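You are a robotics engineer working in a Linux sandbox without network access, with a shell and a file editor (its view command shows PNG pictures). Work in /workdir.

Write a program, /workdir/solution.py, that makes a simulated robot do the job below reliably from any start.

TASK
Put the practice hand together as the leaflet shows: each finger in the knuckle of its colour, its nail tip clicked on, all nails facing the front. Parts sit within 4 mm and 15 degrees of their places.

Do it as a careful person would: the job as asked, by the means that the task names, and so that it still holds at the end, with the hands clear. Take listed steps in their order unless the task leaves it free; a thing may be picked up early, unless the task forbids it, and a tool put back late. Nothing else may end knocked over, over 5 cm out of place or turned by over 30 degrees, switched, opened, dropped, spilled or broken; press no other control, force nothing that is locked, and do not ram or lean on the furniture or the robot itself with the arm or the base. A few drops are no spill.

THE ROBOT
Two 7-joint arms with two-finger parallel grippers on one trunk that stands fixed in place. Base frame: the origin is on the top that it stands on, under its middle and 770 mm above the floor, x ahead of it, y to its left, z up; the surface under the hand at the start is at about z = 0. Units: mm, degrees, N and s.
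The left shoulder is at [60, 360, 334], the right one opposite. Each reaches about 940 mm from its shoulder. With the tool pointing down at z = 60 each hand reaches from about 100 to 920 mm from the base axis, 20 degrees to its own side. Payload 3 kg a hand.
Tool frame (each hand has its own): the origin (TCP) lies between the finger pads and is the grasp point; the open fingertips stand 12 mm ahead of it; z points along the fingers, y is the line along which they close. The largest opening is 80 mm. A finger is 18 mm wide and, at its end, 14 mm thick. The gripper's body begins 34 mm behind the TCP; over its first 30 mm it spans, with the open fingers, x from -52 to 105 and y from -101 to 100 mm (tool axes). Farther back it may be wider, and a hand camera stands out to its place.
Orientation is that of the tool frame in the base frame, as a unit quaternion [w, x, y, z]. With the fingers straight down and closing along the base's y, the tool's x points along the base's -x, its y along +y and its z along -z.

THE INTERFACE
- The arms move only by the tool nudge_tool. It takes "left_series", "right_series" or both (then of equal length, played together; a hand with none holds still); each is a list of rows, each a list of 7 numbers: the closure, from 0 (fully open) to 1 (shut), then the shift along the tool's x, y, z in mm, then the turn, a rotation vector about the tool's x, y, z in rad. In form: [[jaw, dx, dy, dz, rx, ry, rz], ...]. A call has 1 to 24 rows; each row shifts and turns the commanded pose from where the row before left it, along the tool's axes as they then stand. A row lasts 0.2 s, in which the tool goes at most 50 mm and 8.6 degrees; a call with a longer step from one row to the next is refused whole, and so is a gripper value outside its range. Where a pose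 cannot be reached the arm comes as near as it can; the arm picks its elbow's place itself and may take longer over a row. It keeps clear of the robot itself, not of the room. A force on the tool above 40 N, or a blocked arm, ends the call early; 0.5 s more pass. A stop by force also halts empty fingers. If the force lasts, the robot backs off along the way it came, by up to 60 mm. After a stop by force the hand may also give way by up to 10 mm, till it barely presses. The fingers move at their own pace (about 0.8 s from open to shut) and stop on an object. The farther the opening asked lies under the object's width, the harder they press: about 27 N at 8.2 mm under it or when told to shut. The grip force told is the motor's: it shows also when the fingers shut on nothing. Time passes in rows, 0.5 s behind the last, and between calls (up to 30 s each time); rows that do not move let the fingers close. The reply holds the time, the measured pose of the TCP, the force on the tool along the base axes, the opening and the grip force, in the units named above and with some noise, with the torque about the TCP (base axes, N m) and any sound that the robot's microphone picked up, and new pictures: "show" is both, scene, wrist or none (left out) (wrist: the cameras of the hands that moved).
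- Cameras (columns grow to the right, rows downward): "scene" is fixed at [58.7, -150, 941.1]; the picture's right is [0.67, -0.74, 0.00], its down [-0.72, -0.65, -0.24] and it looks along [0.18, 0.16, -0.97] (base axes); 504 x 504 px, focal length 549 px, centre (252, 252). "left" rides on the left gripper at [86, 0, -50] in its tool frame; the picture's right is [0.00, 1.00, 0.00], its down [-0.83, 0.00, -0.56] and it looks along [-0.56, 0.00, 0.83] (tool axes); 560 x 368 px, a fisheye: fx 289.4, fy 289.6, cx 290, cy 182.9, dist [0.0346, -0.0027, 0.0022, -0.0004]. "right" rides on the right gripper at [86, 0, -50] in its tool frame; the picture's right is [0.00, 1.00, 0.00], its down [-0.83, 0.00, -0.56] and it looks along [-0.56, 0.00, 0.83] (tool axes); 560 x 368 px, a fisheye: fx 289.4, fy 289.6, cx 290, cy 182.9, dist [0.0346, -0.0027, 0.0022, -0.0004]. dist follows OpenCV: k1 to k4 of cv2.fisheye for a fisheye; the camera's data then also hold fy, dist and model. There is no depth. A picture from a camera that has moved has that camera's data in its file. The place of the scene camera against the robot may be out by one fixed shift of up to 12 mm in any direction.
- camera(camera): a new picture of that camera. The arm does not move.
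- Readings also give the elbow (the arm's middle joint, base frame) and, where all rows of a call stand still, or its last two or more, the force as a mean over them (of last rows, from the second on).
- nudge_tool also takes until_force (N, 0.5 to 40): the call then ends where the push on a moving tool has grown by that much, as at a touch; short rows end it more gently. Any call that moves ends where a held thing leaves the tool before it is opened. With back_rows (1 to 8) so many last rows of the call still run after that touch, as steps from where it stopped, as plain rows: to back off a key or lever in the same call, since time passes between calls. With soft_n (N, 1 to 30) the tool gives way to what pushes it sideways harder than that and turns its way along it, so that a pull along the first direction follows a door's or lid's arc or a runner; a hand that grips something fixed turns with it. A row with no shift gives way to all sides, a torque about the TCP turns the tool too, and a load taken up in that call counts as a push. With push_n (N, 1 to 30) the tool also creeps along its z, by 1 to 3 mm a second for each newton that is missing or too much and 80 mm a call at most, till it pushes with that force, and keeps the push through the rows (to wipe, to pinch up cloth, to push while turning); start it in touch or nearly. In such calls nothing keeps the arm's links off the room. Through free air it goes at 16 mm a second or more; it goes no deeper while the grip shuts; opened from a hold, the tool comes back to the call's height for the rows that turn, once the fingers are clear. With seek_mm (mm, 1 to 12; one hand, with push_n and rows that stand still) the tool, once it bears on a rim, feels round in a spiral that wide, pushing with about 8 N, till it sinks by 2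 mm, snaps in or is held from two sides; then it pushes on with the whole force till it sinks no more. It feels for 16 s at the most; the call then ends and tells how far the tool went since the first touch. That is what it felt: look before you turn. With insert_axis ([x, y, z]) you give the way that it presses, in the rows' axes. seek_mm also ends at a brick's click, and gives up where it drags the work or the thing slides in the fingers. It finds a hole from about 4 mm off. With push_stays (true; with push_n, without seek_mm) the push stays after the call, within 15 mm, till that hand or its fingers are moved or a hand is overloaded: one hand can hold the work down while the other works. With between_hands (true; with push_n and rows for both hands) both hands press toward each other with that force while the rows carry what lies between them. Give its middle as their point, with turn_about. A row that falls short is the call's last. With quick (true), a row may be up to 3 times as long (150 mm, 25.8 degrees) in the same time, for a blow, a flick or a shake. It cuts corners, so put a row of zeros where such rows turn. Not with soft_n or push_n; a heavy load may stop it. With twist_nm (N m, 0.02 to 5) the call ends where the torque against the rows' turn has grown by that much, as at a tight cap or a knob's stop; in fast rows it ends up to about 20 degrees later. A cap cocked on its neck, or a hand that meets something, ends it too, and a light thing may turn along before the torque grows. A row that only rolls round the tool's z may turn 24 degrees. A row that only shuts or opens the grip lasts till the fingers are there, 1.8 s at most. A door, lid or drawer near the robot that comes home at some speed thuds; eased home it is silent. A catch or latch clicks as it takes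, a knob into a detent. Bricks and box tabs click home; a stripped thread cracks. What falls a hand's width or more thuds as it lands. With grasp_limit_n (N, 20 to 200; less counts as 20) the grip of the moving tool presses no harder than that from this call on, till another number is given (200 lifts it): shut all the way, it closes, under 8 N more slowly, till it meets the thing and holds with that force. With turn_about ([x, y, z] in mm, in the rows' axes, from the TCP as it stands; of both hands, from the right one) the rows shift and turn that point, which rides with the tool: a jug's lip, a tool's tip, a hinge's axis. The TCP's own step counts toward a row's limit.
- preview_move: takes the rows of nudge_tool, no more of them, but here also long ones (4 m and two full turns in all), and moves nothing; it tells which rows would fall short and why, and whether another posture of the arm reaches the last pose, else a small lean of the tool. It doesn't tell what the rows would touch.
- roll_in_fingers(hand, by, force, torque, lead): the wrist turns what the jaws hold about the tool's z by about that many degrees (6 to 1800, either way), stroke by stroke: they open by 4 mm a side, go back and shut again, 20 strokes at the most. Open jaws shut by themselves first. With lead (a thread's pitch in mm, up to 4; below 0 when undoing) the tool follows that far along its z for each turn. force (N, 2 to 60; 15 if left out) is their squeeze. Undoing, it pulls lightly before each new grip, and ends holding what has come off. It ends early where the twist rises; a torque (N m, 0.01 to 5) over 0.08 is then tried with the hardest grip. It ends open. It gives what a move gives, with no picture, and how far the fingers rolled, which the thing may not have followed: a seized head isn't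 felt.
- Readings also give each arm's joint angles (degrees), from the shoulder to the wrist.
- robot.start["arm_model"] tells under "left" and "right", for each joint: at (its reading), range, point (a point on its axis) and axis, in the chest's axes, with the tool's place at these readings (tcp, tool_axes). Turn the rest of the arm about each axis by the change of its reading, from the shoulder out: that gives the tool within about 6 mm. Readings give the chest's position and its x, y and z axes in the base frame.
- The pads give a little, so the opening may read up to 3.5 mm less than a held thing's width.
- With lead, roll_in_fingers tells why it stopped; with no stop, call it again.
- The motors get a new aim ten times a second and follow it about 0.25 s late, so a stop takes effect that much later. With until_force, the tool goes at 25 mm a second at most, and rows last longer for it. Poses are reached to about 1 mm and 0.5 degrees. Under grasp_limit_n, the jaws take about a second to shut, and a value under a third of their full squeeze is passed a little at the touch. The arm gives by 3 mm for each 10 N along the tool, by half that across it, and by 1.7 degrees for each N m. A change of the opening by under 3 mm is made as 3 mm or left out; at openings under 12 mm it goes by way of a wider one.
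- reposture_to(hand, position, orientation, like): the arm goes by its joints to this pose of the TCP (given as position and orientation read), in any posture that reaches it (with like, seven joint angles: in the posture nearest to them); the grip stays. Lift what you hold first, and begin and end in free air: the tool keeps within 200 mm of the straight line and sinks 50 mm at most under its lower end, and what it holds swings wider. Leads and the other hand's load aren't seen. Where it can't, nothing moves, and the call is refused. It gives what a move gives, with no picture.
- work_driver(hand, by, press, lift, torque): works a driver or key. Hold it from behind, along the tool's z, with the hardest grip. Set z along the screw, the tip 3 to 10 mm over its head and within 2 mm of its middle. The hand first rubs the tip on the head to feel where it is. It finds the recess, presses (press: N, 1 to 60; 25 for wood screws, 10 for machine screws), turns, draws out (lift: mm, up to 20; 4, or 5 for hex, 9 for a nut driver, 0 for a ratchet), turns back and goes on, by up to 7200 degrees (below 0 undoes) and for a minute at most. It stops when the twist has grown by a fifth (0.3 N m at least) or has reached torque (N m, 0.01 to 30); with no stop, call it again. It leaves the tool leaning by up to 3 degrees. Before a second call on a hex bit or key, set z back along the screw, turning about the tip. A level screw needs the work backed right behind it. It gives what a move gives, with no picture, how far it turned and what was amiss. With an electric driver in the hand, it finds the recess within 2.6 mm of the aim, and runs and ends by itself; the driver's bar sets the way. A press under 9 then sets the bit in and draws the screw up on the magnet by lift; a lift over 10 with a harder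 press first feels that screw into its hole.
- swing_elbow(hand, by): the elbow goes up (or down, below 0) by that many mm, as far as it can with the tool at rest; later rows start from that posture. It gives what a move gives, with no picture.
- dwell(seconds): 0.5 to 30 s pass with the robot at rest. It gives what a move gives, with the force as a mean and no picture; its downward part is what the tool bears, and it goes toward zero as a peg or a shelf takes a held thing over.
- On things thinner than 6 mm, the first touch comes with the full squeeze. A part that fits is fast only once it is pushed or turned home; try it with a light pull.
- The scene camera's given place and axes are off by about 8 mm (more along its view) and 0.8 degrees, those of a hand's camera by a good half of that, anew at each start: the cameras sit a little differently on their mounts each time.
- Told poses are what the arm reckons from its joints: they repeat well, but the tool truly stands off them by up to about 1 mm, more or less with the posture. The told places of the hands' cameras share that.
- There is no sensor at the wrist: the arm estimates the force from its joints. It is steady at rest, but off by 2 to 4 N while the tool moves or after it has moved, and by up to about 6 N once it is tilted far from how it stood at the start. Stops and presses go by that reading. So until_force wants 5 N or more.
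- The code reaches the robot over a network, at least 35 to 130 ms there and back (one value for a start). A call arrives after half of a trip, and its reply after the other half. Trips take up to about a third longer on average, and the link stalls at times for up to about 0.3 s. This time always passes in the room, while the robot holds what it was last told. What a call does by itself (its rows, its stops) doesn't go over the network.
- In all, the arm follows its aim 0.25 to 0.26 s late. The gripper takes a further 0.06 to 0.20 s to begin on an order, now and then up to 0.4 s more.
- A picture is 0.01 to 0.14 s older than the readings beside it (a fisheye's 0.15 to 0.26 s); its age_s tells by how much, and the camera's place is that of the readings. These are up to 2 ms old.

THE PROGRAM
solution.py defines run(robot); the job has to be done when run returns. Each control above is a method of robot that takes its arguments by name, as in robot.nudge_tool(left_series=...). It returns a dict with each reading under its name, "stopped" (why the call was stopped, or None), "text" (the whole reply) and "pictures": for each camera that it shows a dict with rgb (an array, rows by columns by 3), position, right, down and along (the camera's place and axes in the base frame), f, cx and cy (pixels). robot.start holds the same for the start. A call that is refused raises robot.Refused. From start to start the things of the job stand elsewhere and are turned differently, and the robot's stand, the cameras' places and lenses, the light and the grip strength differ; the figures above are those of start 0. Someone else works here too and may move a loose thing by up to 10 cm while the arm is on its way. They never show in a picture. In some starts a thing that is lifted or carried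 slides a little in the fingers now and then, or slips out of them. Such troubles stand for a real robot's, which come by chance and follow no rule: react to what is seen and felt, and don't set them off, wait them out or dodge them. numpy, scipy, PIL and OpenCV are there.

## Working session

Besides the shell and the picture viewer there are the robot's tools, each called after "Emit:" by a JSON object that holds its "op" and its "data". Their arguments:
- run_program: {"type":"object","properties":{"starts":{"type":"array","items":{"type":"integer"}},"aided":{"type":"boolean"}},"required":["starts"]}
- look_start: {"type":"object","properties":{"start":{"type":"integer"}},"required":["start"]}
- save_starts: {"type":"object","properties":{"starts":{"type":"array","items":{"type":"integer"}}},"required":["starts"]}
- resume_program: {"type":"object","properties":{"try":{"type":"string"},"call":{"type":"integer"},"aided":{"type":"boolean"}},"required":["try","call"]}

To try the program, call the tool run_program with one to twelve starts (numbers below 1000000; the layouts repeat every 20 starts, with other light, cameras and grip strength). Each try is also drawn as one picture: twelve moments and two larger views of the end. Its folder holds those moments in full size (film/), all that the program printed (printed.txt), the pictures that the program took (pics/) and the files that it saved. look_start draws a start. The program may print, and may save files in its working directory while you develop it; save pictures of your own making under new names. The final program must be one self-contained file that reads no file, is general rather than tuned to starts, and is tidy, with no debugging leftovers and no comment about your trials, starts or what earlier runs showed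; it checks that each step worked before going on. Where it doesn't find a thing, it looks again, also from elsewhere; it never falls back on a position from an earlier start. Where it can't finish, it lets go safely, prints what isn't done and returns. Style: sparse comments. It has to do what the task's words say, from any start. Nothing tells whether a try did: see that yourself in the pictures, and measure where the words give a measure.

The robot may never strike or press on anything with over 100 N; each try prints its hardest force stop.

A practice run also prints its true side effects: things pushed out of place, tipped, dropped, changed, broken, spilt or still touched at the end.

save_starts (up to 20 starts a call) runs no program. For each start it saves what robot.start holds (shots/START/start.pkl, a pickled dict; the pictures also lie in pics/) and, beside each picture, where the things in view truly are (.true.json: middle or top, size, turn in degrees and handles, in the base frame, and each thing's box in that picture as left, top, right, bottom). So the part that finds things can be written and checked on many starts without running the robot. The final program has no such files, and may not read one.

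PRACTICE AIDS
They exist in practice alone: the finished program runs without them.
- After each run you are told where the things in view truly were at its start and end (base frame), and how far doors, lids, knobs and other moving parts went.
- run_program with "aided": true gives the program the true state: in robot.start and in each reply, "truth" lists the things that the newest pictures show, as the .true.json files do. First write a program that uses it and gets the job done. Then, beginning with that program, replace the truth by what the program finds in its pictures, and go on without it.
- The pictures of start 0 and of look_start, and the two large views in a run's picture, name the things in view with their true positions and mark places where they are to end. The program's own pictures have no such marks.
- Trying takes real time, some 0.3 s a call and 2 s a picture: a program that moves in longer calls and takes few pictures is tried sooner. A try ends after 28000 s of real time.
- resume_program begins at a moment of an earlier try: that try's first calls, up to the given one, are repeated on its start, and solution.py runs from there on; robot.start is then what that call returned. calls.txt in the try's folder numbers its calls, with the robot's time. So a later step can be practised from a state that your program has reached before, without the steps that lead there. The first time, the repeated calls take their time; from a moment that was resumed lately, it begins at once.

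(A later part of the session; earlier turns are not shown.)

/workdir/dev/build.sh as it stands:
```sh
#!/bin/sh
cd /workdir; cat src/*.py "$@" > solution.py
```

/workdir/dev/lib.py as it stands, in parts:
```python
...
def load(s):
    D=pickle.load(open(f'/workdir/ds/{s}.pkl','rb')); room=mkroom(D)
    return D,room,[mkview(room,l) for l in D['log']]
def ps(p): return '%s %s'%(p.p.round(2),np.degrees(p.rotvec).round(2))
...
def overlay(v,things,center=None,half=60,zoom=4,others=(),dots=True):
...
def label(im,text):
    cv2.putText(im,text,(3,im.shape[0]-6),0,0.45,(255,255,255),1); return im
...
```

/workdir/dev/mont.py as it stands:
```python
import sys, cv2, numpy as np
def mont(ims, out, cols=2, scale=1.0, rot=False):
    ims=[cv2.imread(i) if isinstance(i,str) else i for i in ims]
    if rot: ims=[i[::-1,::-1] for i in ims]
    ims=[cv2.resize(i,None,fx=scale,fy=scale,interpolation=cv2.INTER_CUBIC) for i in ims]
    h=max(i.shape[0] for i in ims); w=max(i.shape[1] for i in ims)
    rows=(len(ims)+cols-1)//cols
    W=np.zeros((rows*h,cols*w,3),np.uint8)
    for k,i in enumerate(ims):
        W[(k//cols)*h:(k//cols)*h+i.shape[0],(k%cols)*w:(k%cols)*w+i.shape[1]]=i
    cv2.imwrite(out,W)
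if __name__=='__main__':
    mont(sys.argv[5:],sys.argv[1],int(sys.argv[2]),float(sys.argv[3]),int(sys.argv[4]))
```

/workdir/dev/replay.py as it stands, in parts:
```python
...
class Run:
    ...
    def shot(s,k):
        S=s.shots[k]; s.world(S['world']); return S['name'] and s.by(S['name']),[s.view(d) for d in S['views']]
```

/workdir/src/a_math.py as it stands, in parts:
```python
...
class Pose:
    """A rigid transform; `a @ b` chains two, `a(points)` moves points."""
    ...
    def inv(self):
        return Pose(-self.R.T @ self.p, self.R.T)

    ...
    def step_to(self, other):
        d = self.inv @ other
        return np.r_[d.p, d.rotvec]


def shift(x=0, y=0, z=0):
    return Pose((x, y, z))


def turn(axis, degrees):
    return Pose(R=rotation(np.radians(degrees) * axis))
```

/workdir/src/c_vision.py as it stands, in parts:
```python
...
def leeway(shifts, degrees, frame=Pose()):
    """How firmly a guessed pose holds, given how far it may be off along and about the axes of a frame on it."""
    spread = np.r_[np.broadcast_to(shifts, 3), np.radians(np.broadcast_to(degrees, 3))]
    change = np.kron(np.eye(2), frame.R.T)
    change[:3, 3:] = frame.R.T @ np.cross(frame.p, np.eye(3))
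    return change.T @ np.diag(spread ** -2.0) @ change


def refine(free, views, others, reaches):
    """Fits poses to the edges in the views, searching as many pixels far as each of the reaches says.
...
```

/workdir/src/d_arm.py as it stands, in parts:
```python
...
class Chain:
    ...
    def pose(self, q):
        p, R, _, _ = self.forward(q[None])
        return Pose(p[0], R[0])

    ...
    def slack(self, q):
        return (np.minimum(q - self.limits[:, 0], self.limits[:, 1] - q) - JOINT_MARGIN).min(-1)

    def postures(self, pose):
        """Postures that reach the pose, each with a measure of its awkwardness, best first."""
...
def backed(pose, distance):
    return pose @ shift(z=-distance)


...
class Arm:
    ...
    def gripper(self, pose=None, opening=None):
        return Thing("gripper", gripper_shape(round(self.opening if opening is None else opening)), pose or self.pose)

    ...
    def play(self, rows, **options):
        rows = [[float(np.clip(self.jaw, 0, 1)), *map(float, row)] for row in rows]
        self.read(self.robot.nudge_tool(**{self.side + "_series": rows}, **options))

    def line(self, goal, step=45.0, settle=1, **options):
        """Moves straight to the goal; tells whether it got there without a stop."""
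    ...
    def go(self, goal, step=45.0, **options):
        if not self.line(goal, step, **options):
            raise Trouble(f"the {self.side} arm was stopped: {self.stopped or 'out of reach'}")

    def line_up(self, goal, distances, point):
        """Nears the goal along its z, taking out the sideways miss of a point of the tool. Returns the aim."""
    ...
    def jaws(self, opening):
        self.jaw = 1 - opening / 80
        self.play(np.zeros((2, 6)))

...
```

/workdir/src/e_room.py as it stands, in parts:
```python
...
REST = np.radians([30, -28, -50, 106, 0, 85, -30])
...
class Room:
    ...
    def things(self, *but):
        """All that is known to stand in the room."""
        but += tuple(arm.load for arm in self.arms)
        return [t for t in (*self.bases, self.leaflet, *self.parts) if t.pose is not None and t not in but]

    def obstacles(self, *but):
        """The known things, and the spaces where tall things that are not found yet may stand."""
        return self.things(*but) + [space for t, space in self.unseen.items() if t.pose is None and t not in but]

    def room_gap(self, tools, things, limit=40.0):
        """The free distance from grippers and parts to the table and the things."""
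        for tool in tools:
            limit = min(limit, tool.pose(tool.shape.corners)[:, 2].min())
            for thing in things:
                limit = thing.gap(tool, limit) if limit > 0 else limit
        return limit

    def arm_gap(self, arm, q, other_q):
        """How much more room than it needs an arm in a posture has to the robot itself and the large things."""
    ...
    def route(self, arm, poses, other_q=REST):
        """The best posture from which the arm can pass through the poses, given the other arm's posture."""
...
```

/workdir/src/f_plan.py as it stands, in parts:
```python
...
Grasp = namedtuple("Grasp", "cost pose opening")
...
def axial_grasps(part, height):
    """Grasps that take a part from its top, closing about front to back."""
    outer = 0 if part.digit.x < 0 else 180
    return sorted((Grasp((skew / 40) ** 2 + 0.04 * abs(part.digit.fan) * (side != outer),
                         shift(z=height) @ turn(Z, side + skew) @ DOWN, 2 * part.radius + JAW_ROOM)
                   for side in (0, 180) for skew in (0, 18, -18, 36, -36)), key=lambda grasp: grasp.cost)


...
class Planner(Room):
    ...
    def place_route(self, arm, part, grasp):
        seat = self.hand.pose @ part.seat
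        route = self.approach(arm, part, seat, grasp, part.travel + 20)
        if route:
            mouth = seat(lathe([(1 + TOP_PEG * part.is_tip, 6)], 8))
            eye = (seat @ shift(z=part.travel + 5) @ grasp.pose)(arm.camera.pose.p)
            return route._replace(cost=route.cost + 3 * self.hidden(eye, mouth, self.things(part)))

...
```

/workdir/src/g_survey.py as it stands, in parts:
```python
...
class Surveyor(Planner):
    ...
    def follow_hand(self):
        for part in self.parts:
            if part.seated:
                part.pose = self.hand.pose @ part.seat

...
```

View /workdir/v/a.png

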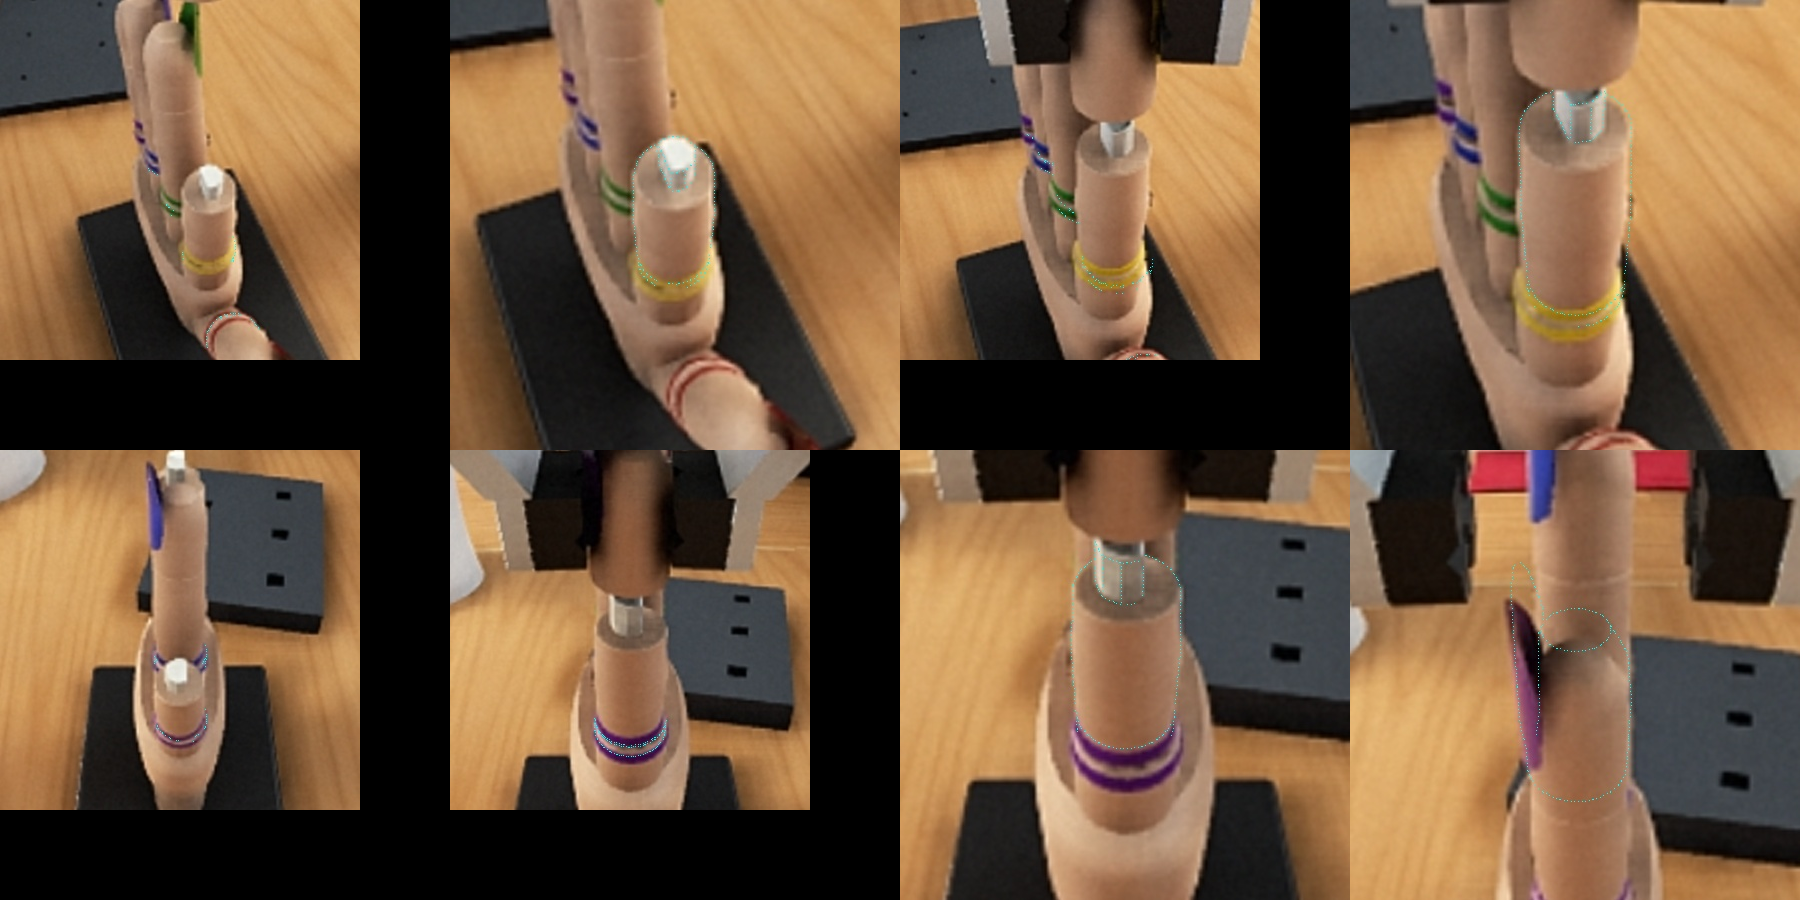

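```bash
cd /workdir; head -c 900 shots/0/pics/000_scene.true.json; echo; cat dev/truth.py; grep -n "" runs/021*/calls.txt | sed -n '394,404p'
```

```text
{"time_s": 0.0, "things": [{"name": "practice hand", "centre": [256.0, 20.0, 66.0], "size": [150.0, 110.0, 131.0], "yaw": -91.0, "tilt": 0, "foot_top_z": [0.0, 131.0], "box": [197, 187, 301, 287]}, {"name": "practice thumb", "centre": [354.0, 272.0, 29.0], "size": [21.0, 21.0, 48.0], "yaw": -91.0, "tilt": 0, "foot_top_z": [6.0, 53.0], "box": [175, 96, 188, 112]}, {"name": "practice index finger", "centre": [329.0, 164.0, 40.0], "size": [19.0, 19.0, 70.0], "yaw": -123.0, "tilt": 0, "foot_top_z": [6.0, 75.0], "box": [209, 137, 221, 157]}, {"name": "practice middle finger", "centre": [284.0, 260.0, 45.0], "size": [19.0, 19.0, 80.0], "yaw": -95.0, "tilt": 0, "foot_top_z": [6.0, 85.0], "box": [150, 118, 166, 142]}, {"name": "practice ring finger", "centre": [341.0, 218.0, 42.0], "size": [19.0, 19.0, 74.0], "yaw": -78.0, "tilt": 0, "foot_top_z": [6.0, 79.0], "box": [191, 112, 204, 134]}, {"nam
import pickle, time
COL={'red':'thumb','yellow':'index','green':'middle','blue':'ring','purple':'little'}
def short(n):
    w=n.split()
    if w[0] in COL: return COL[w[0]]+' nail tip'
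    if n=='practice thumb': return 'thumb finger'
    if w[-1]=='finger': return w[1]+' finger'
    if w[-1]=='leaflet': return 'leaflet'
    return n
class Spy:
    """records truth from every reply"""
    def __init__(s,robot):
        s._r=robot; s.start=robot.start; s.Refused=robot.Refused; s.truth={}; s._up(robot.start)
    def _up(s,o):
        for t in o.get('truth') or []: s.truth[short(t['name'])]=t
        return o
    def __getattr__(s,k):
        f=getattr(s._r,k)
        return lambda **kw: s._up(f(**kw))
394:394 602.7 s nudge_tool
395:395 603.5 s nudge_tool
396:396 604.2 s nudge_tool
397:397 607.4 s nudge_tool
398:398 608.5 s nudge_tool
399:399 609.7 s nudge_tool
400:400 611.0 s nudge_tool
401:401 611.8 s nudge_tool
402:402 611.8 s camera
403:403 612.9 s nudge_tool
404:404 616.0 s reposture_to
```

```bash
cd /workdir; cat > dev/e22.py <<'EOF'
FROM=('021',25)
def SETUP(job):
    def work():
        D=pickle.load(open('/workdir/runs/021_start20/data.pkl','rb'))
        job.hand.pose=Pose(*D['shots'][14]['world']['things']['practice hand']); job.follow_hand()
        arm=job.arms[1]; part=arm.load; seat=job.hand.pose@part.seat
        print('nominal', seat(part.shape.centre), (job.hand.pose@job.fingers[3].seat)(job.fingers[3].shape.centre))
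        def truth(tag):
            arm.play(np.zeros((1,6))); o=arm.robot.camera(camera='right')
            print(tag,[(t['centre'],t['tilt'],t['yaw']) for t in o.get('truth',[]) if t['name'] in('purple nail tip','practice little finger','practice hand')],(arm.force@seat.R).round(1), seat.step_to(arm.pose@arm.hold)*(1,1,1,57,57,57))
        truth('held')
        for dx in (0,-1,-2,-3):
            tool=seat@shift(x=dx)@arm.hold.inv
            arm.go(tool,1); truth('at %g'%dx)
            arm.jaws(28); arm.play(np.zeros((5,6))); truth('  free')
            arm.go(seat@shift(z=-42)@turn(Y,3)@shift(z=42)@arm.hold.inv,1); arm.jaws(0)
    job.work=work
EOF
sh dev/build.sh dev/dbg.py dev/e22.py
```

```text
(no output)
```

Emit:
{"op": "resume_program", "data": {"try": "021_start20", "call": 398, "aided": true}}

```text
start 20: the program ran to its end; ended at 647 s after 38 calls; force stops 0; side effects: wj little tip is still touched; picture: runs/022_start20/film.png
truly, at the start (base frame, mm): practice hand middle [256.0, 20.0, 66.0], turned -91.0 degrees; practice thumb middle [354.0, 272.0, 29.0], turned -91.0 degrees; practice index finger middle [329.0, 164.0, 40.0], turned -123.0 degrees; practice middle finger middle [284.0, 260.0, 45.0], turned -95.0 degrees; practice ring finger middle [341.0, 218.0, 42.0], turned -78.0 degrees; practice little finger middle [272.0, 205.0, 34.0], turned -113.0 degrees; red nail tip middle [249.0, -212.0, 31.0], turned -118.0 degrees; yellow nail tip middle [287.0, -240.0, 20.0], turned 167.0 degrees; green nail tip middle [245.0, -278.0, 21.0], turned -127.0 degrees; blue nail tip middle [318.0, -201.0, 31.0], turned -111.0 degrees; purple nail tip middle [293.0, -308.0, 31.0], turned -89.0 degrees; practice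 hand leaflet middle [597.0, -126.0, 133.0], turned -103.0 degrees; nail tip board middle [277.0, -248.0, 9.0], turned -103.0 degrees
truly, at the end (base frame, mm): practice hand middle [256.0, 20.0, 66.0], turned -92.0 degrees; practice thumb middle [258.0, 89.0, 98.0], turned -92.0 degrees; practice index finger middle [257.0, 59.0, 147.0], turned -91.0 degrees; practice middle finger middle [256.0, 31.0, 156.0], turned -92.0 degrees; practice ring finger middle [255.0, 4.0, 150.0], turned -92.0 degrees; practice little finger middle [255.0, -23.0, 133.0], turned -91.0 degrees; red nail tip middle [249.0, -212.0, 31.0], turned -118.0 degrees; green nail tip middle [245.0, -278.0, 21.0], turned -127.0 degrees; blue nail tip middle [255.0, 0.0, 197.0], turned -88.0 degrees; purple nail tip middle [254.0, -36.0, 170.0], turned -92.0 degrees; nail tip board middle [277.0, -248.0, 9.0], turned -103.0 degrees; finger block middle [312.0, 225.0, 10.0], turned -103.0 degrees; practice hand leaflet middle [597.0, -126.0, 133.0], turned -103.0 degrees
nominal [254.69 -30.5  171.68] [255.22 -20.96 133.35]
held [([256.0, 20.0, 66.0], 0, -92.0), ([254.0, -21.0, 133.0], 15, -92.0), ([254.0, -32.0, 170.0], 16, -92.0)] [0.4 0.3 0.8] [ 0.65 -0.21 -0.51  0.21  2.5   0.24]
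at 0 [([256.0, 20.0, 66.0], 0, -92.0), ([255.0, -21.0, 133.0], 14, -92.0), ([254.0, -31.0, 170.0], 14, -93.0)] [ 2.1 -1.5 -0.3] [ 0.23  0.11 -0.66  0.02  0.46 -0.03]
  free [([256.0, 20.0, 66.0], 0, -92.0), ([255.0, -23.0, 133.0], 18, -91.0), ([253.0, -35.0, 170.0], 18, -92.0)] [ 1.5 -1.6 -0.8] [ 0.25  0.03 -0.67  0.09  0.05  0.06]
at -1 [([256.0, 20.0, 66.0], 0, -92.0), ([255.0, -21.0, 134.0], 14, -91.0), ([254.0, -31.0, 172.0], 15, -92.0)] [ 1.1 -1.6 -2.3] [-0.85 -0.31 -0.63  0.03  0.29 -0.11]
  free [([256.0, 20.0, 66.0], 0, -92.0), ([255.0, -23.0, 133.0], 18, -92.0), ([254.0, -35.0, 170.0], 18, -92.0)] [ 1.1 -1.5 -2.1] [-0.85 -0.31 -0.63  0.03  0.29 -0.11]
at -2 [([256.0, 20.0, 66.0], 0, -92.0), ([255.0, -21.0, 134.0], 14, -92.0), ([254.0, -30.0, 171.0], 15, -92.0)] [ 1.5 -1.3 -0.5] [-1.7  -0.25 -0.43 -0.05  0.21 -0.12]
  free [([256.0, 20.0, 66.0], 0, -92.0), ([255.0, -23.0, 133.0], 18, -92.0), ([255.0, -35.0, 170.0], 19, -92.0)] [ 1.  -1.6 -0.8] [-1.7  -0.25 -0.43 -0.05  0.21 -0.12]
at -3 [([256.0, 20.0, 66.0], 0, -92.0), ([255.0, -20.0, 134.0], 11, -92.0), ([254.0, -29.0, 172.0], 16, -92.0)] [ 4.4 -0.4 -0.2] [-3.07 -0.05 -0.68 -0.28  0.14 -0.23]
  free [([256.0, 20.0, 66.0], 0, -92.0), ([255.0, -23.0, 133.0], 18, -91.0), ([254.0, -36.0, 170.0], 22, -92.0)] [ 3.4 -0.5 -1.1] [-3.05 -0.05 -0.77 -0.28  0.14 -0.23]
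```

```bash
cd /workdir
cat > dev/t38.py <<'EOF'
from replay import *
r=Run('021'); j=r.job
part,views=r.shot(13); arm=j.arms[0]
print(part.name, ps(arm.hold.inv))
for name,g in [('actual',Grasp(0,arm.hold.inv,2*part.radius+12))]+[(ps(g.pose),g) for g in axial_grasps(part,17)]:
    seat=j.hand.pose@part.seat; tool=seat@g.pose; low=backed(tool,part.travel+20)
    out=[]
    for a in j.arms:
        gap=j.room_gap([a.gripper(p,g.opening) for p in (tool,backed(tool,14),low)],j.obstacles(part),8)
        rt=j.route(a,[low,tool]); pr=j.place_route(a,part,g)
        out.append('gap %.1f route %s place %s'%(gap,rt and '%.2f slack %.2f'%(rt.cost,a.chain.slack(rt.last_q)),pr and round(pr.cost,2)))
    print(name,out)
EOF
cd dev; python3 t38.py
```

```text
little nail tip [-0.17 -0.06 16.41] [-177.8   -27.83   -0.38]
actual ['gap 3.7 route 0.06 slack 0.28 place 0.6', 'gap 3.7 route 0.70 slack 0.06 place 1.24']
[ 0.  0. 17.] [-180.    0.    0.] ['gap 4.2 route None place None', 'gap 4.2 route 0.71 slack 0.05 place 1.19']
[ 0.  0. 17.] [177.78  28.16  -0.  ] ['gap 4.4 route 0.06 slack 0.29 place 0.52', 'gap 4.4 route 0.71 slack 0.05 place 1.17']
[ 0.  0. 17.] [-177.78   28.16    0.  ] ['gap 4.3 route 1.50 slack 0.17 place 1.97', 'gap 4.3 route 0.71 slack 0.05 place 1.18']
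[ 0.  0. 17.] [  0. 180.   0.] ['gap 6.7 route 0.06 slack 0.51 place 3.23', 'gap 6.7 route 1.36 slack 0.07 place 4.53']
[ 0.  0. 17.] [-28.16 177.78   0.  ] ['gap 6.6 route 0.06 slack 0.51 place 0.99', 'gap 6.6 route 1.26 slack 0.12 place 2.94']
[ 0.  0. 17.] [ 28.16 177.78  -0.  ] ['gap 6.6 route 0.07 slack 0.51 place 0.99', 'gap 6.6 route 1.36 slack 0.07 place 2.29']
[ 0.  0. 17.] [171.19  55.62  -0.  ] ['gap 4.7 route 0.06 slack 0.51 place 0.47', 'gap 4.7 route 0.71 slack 0.05 place 1.13']
[ 0.  0. 17.] [-171.19   55.62    0.  ] ['gap 5.9 route 1.41 slack 0.06 place 1.76', 'gap 5.9 route 0.71 slack 0.05 place 0.98']
[ 0.  0. 17.] [-55.62 171.19   0.  ] ['gap 5.6 route 0.07 slack 0.51 place 0.36', 'gap 5.6 route 0.71 slack 0.05 place 1.01']
[ 0.  0. 17.] [ 55.62 171.19  -0.  ] ['gap 5.9 route 0.07 slack 0.51 place 0.34', 'gap 5.9 route 0.71 slack 0.05 place 0.98']
```

```bash
cd /workdir; grep -E "load#1[23]|load#2 " runs/021*/log.txt; cat > dev/t38.py <<'EOF'
from replay import *
r=Run('021'); j=r.job
part,views=r.shot(13); arm=j.arms[0]
arm.hold=views[0].pose.inv@part.pose
print(part.name, ps(arm.hold.inv))
g=Grasp(0,arm.hold.inv,2*part.radius+12)
seat=j.hand.pose@part.seat; tool=seat@g.pose; low=backed(tool,part.travel+20)
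a=arm
gap=j.room_gap([a.gripper(p,g.opening) for p in (tool,backed(tool,14),low)],j.obstacles(part),8)
print(gap, j.route(a,[low,tool]), j.place_route(a,part,g))
for c,q in a.chain.postures(tool): print(c,np.degrees(q),j.arm_gap(a,q,REST))
print(np.degrees(a.chain.limits).T)
EOF
cd dev; python3 t38.py
```

```text
c20 t386 r224 load#2 ring nail tip 0.79 [-0.04  0.57  0.02 -0.02  0.13 -3.21]
c51 t429 r262 load#13 little nail tip 0.70 [ 0.06 -0.16  0.   -0.01 -0.05 17.97]
little nail tip [-0.12 -0.16 16.41] [179.99  -0.42   0.46]
3.470592498779297 None None
[[-164.  -99. -164.    6. -164.  -33. -209.]
 [ 164.   99.  164.  174.  164.  179.  119.]]
```

```bash
cd /workdir; cat > dev/t38.py <<'EOF'
from replay import *
r=Run('021'); j=r.job
part,views=r.shot(13); arm=j.arms[0]; v=views[0]
ims=[]
fit=part.pose
for spin in (0,-9,-18,-27):
    part.pose=fit@turn(Z,spin)
    met=refine({part:leeway((0.25,0.3,3),(0.3,0.5,0.01))},[v],j.things(),(3,2,1.5))
    ims.append(label(overlay(v,[part],part.centre,60,4),'%d met %.2f'%(spin,met)))
mont(ims,'/workdir/v/a.png',4)
EOF
cd dev; python3 t38.py
```

```text
(no output)
```

View /workdir/v/a.png

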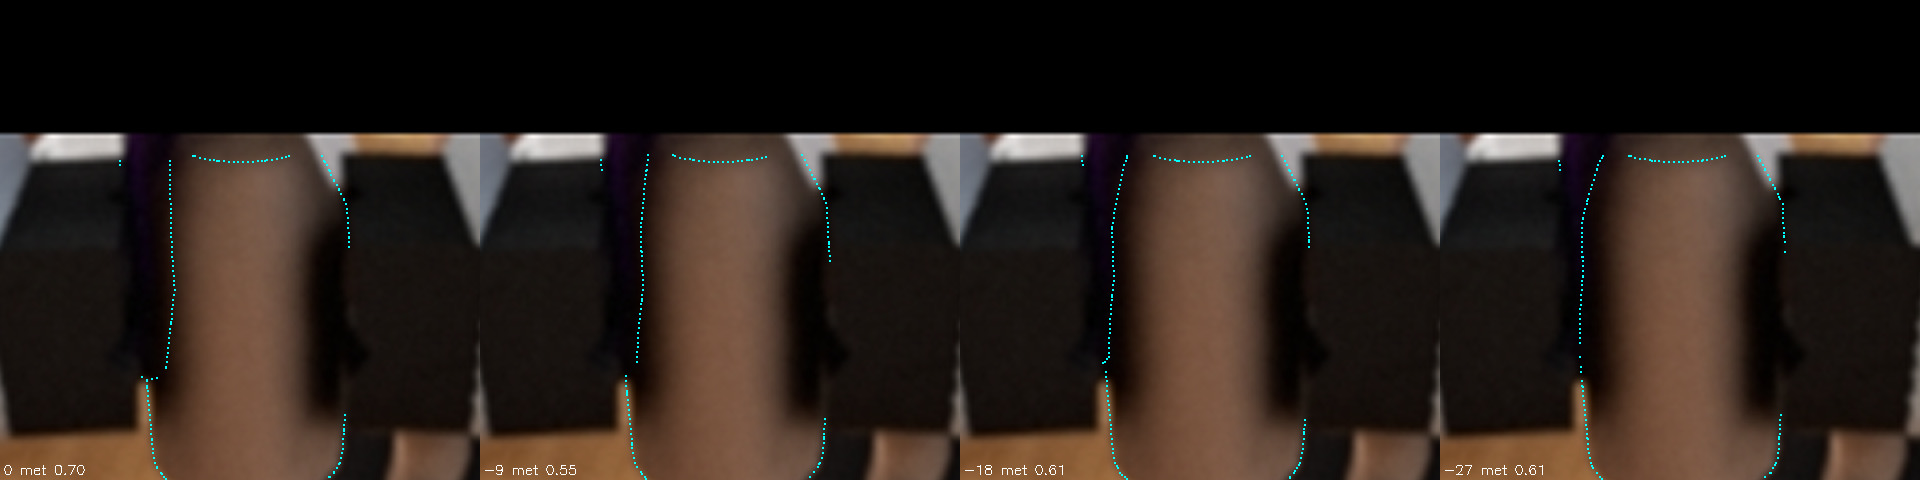

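```bash
cd /workdir; cat > dev/e23.py <<'EOF'
FROM=('018',56)
def SETUP(job):
    def work():
        arm=job.arms[0]; part=arm.load; finger=job.fingers[1]
        seat=finger.pose @ shift(z=finger.length)
        out=[]
        for spin,x,y in [(0,0,0),(6,0,0),(12,0,0),(18,0,0),(26,0,0),(-6,0,0),(-12,0,0),(-18,0,0),(-26,0,0),(0,1,0),(0,2,0),(0,-1,0),(0,-2,0),(0,0,1),(0,0,2),(0,0,-1),(0,0,-2)]:
            tool=seat@shift(x,y)@turn(Z,spin)@arm.hold.inv
            arm.go(backed(tool,15),5)
            aim=arm.line_up(tool,(13,11,9.5),arm.hold.p)
            arm.line(backed(aim,-2),1.2,until_force=8)
            print(spin,x,y,seat.step_to(arm.pose@arm.hold)*(1,1,1,57,57,57),(arm.force@seat.R).round(1),'snap' in arm.text)
            arm.go(backed(aim,15),5)
    job.work=work
EOF
sh dev/build.sh dev/dbg.py dev/e23.py
```

```text
(no output)
```

Emit:
{"op": "resume_program", "data": {"try": "018_start20", "call": 273}}

```text
start 20: the program ran to its end; ended at 503 s after 102 calls; force stops 0; side effects: wj ring tip is still touched; picture: runs/023_start20/film.png
truly, at the start (base frame, mm): practice hand middle [256.0, 20.0, 66.0], turned -91.0 degrees; practice thumb middle [354.0, 272.0, 29.0], turned -91.0 degrees; practice index finger middle [329.0, 164.0, 40.0], turned -123.0 degrees; practice middle finger middle [284.0, 260.0, 45.0], turned -95.0 degrees; practice ring finger middle [341.0, 218.0, 42.0], turned -78.0 degrees; practice little finger middle [272.0, 205.0, 34.0], turned -113.0 degrees; red nail tip middle [249.0, -212.0, 31.0], turned -118.0 degrees; yellow nail tip middle [287.0, -240.0, 20.0], turned 167.0 degrees; green nail tip middle [245.0, -278.0, 21.0], turned -127.0 degrees; blue nail tip middle [318.0,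 -201.0, 31.0], turned -111.0 degrees; purple nail tip middle [293.0, -308.0, 31.0], turned -89.0 degrees; practice hand leaflet middle [597.0, -126.0, 133.0], turned -103.0 degrees; nail tip board middle [277.0, -248.0, 9.0], turned -103.0 degrees
truly, at the end (base frame, mm): practice hand middle [256.0, 20.0, 66.0], turned -92.0 degrees; practice thumb middle [258.0, 89.0, 98.0], turned -92.0 degrees; practice index finger middle [257.0, 59.0, 147.0], turned -91.0 degrees; practice middle finger middle [256.0, 31.0, 156.0], turned -92.0 degrees; practice ring finger middle [254.0, 3.0, 160.0], turned -92.0 degrees; practice little finger middle [255.0, -21.0, 133.0], turned -92.0 degrees; red nail tip middle [249.0, -212.0, 31.0], turned -118.0 degrees; yellow nail tip middle [287.0, -240.0, 20.0], turned 167.0 degrees; green nail tip middle [245.0, -278.0, 21.0], turned -127.0 degrees; blue nail tip middle [254.0, -3.0, 212.0], turned -89.0 degrees; purple nail tip middle [293.0, -308.0, 31.0], turned -89.0 degrees; finger block middle [312.0, 225.0, 10.0], turned -103.0 degrees; nail tip board middle [277.0, -248.0, 9.0], turned -103.0 degrees; practice hand leaflet middle [597.0, -126.0, 133.0], turned -103.0 degrees
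0 0 0 [ 0.49  0.76  6.69  0.56 -0.28  0.06] [0.1 1.7 4.1] False
6 0 0 [ 0.56  1.09  7.11  0.51 -0.21  5.88] [-0.2 -0.6  3.6] False
12 0 0 [ 0.27  0.29  7.28  0.45  0.04 11.7 ] [-0.4 -0.1  3.4] False
18 0 0 [ 0.54  0.4   7.61  0.34 -0.1  17.56] [-0.4  0.2  2. ] False
26 0 0 [ 0.09  0.25  7.75  0.19 -0.44 25.88] [-0.3  0.8  3. ] False
-6 0 0 [ 0.31  0.08  6.55  0.46 -0.36 -5.91] [-1.3  1.5  3.5] False
-12 0 0 [  0.3    0.24   6.85   0.49  -0.24 -11.74] [-0.9  0.7  2.4] False
-18 0 0 [  0.38   0.35   7.06   0.29  -0.04 -17.85] [-0.1  0.9  3.1] False
-26 0 0 [  1.17   0.53   7.53   0.3   -0.2  -26.21] [-0.6  0.8  3. ] False
0 1 0 [ 2.16  0.44  6.55  0.17 -0.07 -0.36] [-0.6  1.1  3.8] False
0 2 0 [ 2.41  0.45  8.09  0.17 -0.07 -0.36] [-1.3  0.6  2.6] False
0 -1 0 [-0.01  0.44  6.14  0.17 -0.07 -0.36] [-1.2  1.6  4. ] False
0 -2 0 [-0.72  0.3   6.27  0.17 -0.07 -0.36] [-0.9 -0.3  3.7] False
0 0 1 [ 0.75  1.4   4.92  0.24  0.02 -0.35] [-0.5  1.4  1.5] False
0 0 2 [ 0.33  2.28  4.68  0.24  0.02 -0.35] [1.2 1.1 2.5] False
0 0 -1 [ 0.58 -0.33  4.68  0.17 -0.07 -0.36] [ 0.  -0.   2.8] False
0 0 -2 [ 0.79 -1.2   4.8   0.24  0.02 -0.35] [-1.1  0.4  3.2] False
```

```bash
cd /workdir; cat > dev/e23.py <<'EOF'
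FROM=('018',56)
def SETUP(job):
    def work():
        arm=job.arms[0]; part=arm.load; finger=job.fingers[1]
        seat=finger.pose @ shift(z=finger.length)
        out=[]
        for spin,x,y in [(26,0,0),(-30,0,0),(18,0,0),(-22,0,0),(10,0,0)]:
            tool=seat@shift(x,y)@turn(Z,spin)@arm.hold.inv
            arm.go(backed(tool,15),5)
            aim=arm.line_up(tool,(13,11,9.5),arm.hold.p)
            arm.line(backed(aim,-5),1.2,until_force=18)
            print(spin,x,y,seat.step_to(arm.pose@arm.hold)*(1,1,1,57,57,57),(arm.force@seat.R).round(1),'snap' in arm.text)
            if 'snap' in arm.text: break
            arm.go(backed(aim,15),5)
            arm.play(np.zeros((1,6))); o=arm.robot.camera(camera='left')
            print([(t['centre'],t['tilt'],t['yaw']) for t in o.get('truth',[]) if t['name'] in('blue nail tip','practice ring finger')])
    job.work=work
EOF
sh dev/build.sh dev/dbg.py dev/e23.py
```

```text
(no output)
```

Emit:
{"op": "resume_program", "data": {"try": "018_start20", "call": 273, "aided": true}}

```text
start 20: the program ran to its end; ended at 438 s after 40 calls; force stops 0; side effects: wj ring tip is still touched; picture: runs/024_start20/film.png
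truly, at the start (base frame, mm): practice hand middle [256.0, 20.0, 66.0], turned -91.0 degrees; practice thumb middle [354.0, 272.0, 29.0], turned -91.0 degrees; practice index finger middle [329.0, 164.0, 40.0], turned -123.0 degrees; practice middle finger middle [284.0, 260.0, 45.0], turned -95.0 degrees; practice ring finger middle [341.0, 218.0, 42.0], turned -78.0 degrees; practice little finger middle [272.0, 205.0, 34.0], turned -113.0 degrees; red nail tip middle [249.0, -212.0, 31.0], turned -118.0 degrees; yellow nail tip middle [287.0, -240.0, 20.0], turned 167.0 degrees; green nail tip middle [245.0, -278.0, 21.0], turned -127.0 degrees; blue nail tip middle [318.0, -201.0, 31.0], turned -111.0 degrees; purple nail tip middle [293.0, -308.0, 31.0], turned -89.0 degrees; practice hand leaflet middle [597.0, -126.0, 133.0], turned -103.0 degrees; nail tip board middle [277.0, -248.0, 9.0], turned -103.0 degrees
truly, at the end (base frame, mm): practice hand middle [256.0, 20.0, 66.0], turned -92.0 degrees; practice thumb middle [258.0, 89.0, 98.0], turned -92.0 degrees; practice index finger middle [257.0, 59.0, 147.0], turned -91.0 degrees; practice middle finger middle [256.0, 31.0, 156.0], turned -92.0 degrees; practice ring finger middle [256.0, 5.0, 150.0], turned -92.0 degrees; practice little finger middle [255.0, -21.0, 133.0], turned -92.0 degrees; red nail tip middle [249.0, -212.0, 31.0], turned -118.0 degrees; yellow nail tip middle [287.0, -240.0, 20.0], turned 167.0 degrees; green nail tip middle [245.0, -278.0, 21.0], turned -127.0 degrees; blue nail tip middle [256.0, -3.0, 213.0], turned -80.0 degrees; purple nail tip middle [293.0, -308.0, 31.0], turned -89.0 degrees; finger block middle [312.0, 225.0, 10.0], turned -103.0 degrees; nail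 tip board middle [277.0, -248.0, 9.0], turned -103.0 degrees; practice hand leaflet middle [597.0, -126.0, 133.0], turned -103.0 degrees
26 0 0 [ 0.42  0.63  7.69  0.39 -0.6  25.48] [-0.4  1.1  3.1] False
[([256.0, 4.0, 150.0], 5, -92.0), ([256.0, -2.0, 212.0], 6, -63.0)]
-30 0 0 [  1.03   0.79   7.62   0.4    0.11 -30.2 ] [0.1 1.  4.2] False
[([256.0, 4.0, 150.0], 5, -92.0), ([255.0, -2.0, 211.0], 8, -119.0)]
18 0 0 [ 0.66  1.05  6.11  0.44 -0.5  17.57] [ 0.8 -0.2  3.4] False
[([256.0, 4.0, 150.0], 5, -92.0), ([256.0, -3.0, 212.0], 13, -71.0)]
-22 0 0 [  1.07   0.61   6.72   0.75  -0.38 -21.67] [0.  0.8 5.4] False
[([256.0, 4.0, 150.0], 5, -92.0), ([256.0, -3.0, 212.0], 14, -112.0)]
10 0 0 [ 0.88  0.69  5.42  0.59 -0.44  9.61] [ 0.4 -0.2  3.8] False
[([256.0, 5.0, 150.0], 5, -92.0), ([256.0, -3.0, 213.0], 14, -80.0)]
```

```bash
cd /workdir
grep -E "load#" runs/021*/log.txt | cut -c1-100; python3 dev/mont.py v/a.png 4 1.0 0 runs/021*/s0{16,28,40,42,54,56}_load.jpg runs/021*/s041_fit.jpg runs/021*/s055_fit.jpg
```

```text
c17 t383 r220 load#1 ring nail tip 0.74 [ 0.05  0.63  0.04  0.   -0.09 -3.29]
c20 t386 r224 load#2 ring nail tip 0.79 [-0.04  0.57  0.02 -0.02  0.13 -3.21]
c23 t388 r228 load#5 ring nail tip 0.76 [-0.04  0.54  0.06 -0.03  0.1  -3.47]
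c26 t391 r232 load#8 ring nail tip 0.78 [-0.03  0.52  0.07 -0.04  0.08 -3.48]
c51 t429 r262 load#13 little nail tip 0.70 [ 0.06 -0.16  0.   -0.01 -0.05 17.97]
c139 t592 r374 load#16 little nail tip 0.74 [ 0.18 -0.58  0.15  0.12 -0.14  0.26]
c142 t595 r379 load#17 little nail tip 0.75 [ 0.09 -0.62  0.25  0.2  -0.16  0.1 ]
c145 t599 r384 load#20 little nail tip 0.74 [ 0.1  -0.64  0.2   0.22 -0.14 -0.2 ]
c148 t602 r389 load#23 little nail tip 0.69 [ 0.1  -0.63  0.23  0.24 -0.13  0.09]
c175 t644 r424 load#28 thumb nail tip 0.73 [ 0.16  0.43  0.24  0.16 -0.35 -0.33]
c180 t653 r433 load#29 thumb nail tip 0.69 [ 0.03  0.39  0.38  0.05 -0.1  -0.37]
c183 t656 r439 load#32 thumb nail tip 0.71 [ 0.06  0.3   0.41  0.1  -0.13 -1.07]
c186 t659 r443 load#35 thumb nail tip 0.73 [ 0.04  0.33  0.41  0.08 -0.14 -0.91]
c213 t698 r478 load#40 middle nail tip 0.84 [ 0.05 -0.17  1.48 -0.    0.1  -0.06]
c232 t722 r501 load#42 middle nail tip 0.84 [ 0.13 -0.63  0.01 -0.06 -0.16 -0.04]
c238 t732 r512 load#43 middle nail tip 0.81 [ 0.16 -0.63 -0.1   0.09 -0.19 -0.42]
c241 t735 r517 load#46 middle nail tip 0.80 [ 0.18 -0.64 -0.1   0.08 -0.26 -0.43]
c244 t738 r522 load#49 middle nail tip 0.77 [ 0.18 -0.64 -0.11  0.1  -0.23 -0.49]
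c271 t781 r552 load#54 index nail tip 0.72 [-0.12 -0.07 -0.55  0.2   0.03 -0.43]
c290 t804 r571 load#56 index nail tip 0.74 [ 0.06  0.3   0.01  0.11 -0.12  1.85]
c296 t813 r580 load#57 index nail tip 0.74 [ 0.05  0.3  -0.06 -0.04 -0.12  2.4 ]
c299 t818 r585 load#60 index nail tip 0.78 [ 0.07  0.33  0.01  0.04 -0.14  2.12]
c302 t820 r590 load#63 index nail tip 0.75 [ 0.03  0.31  0.03  0.02 -0.1   2.24]
```

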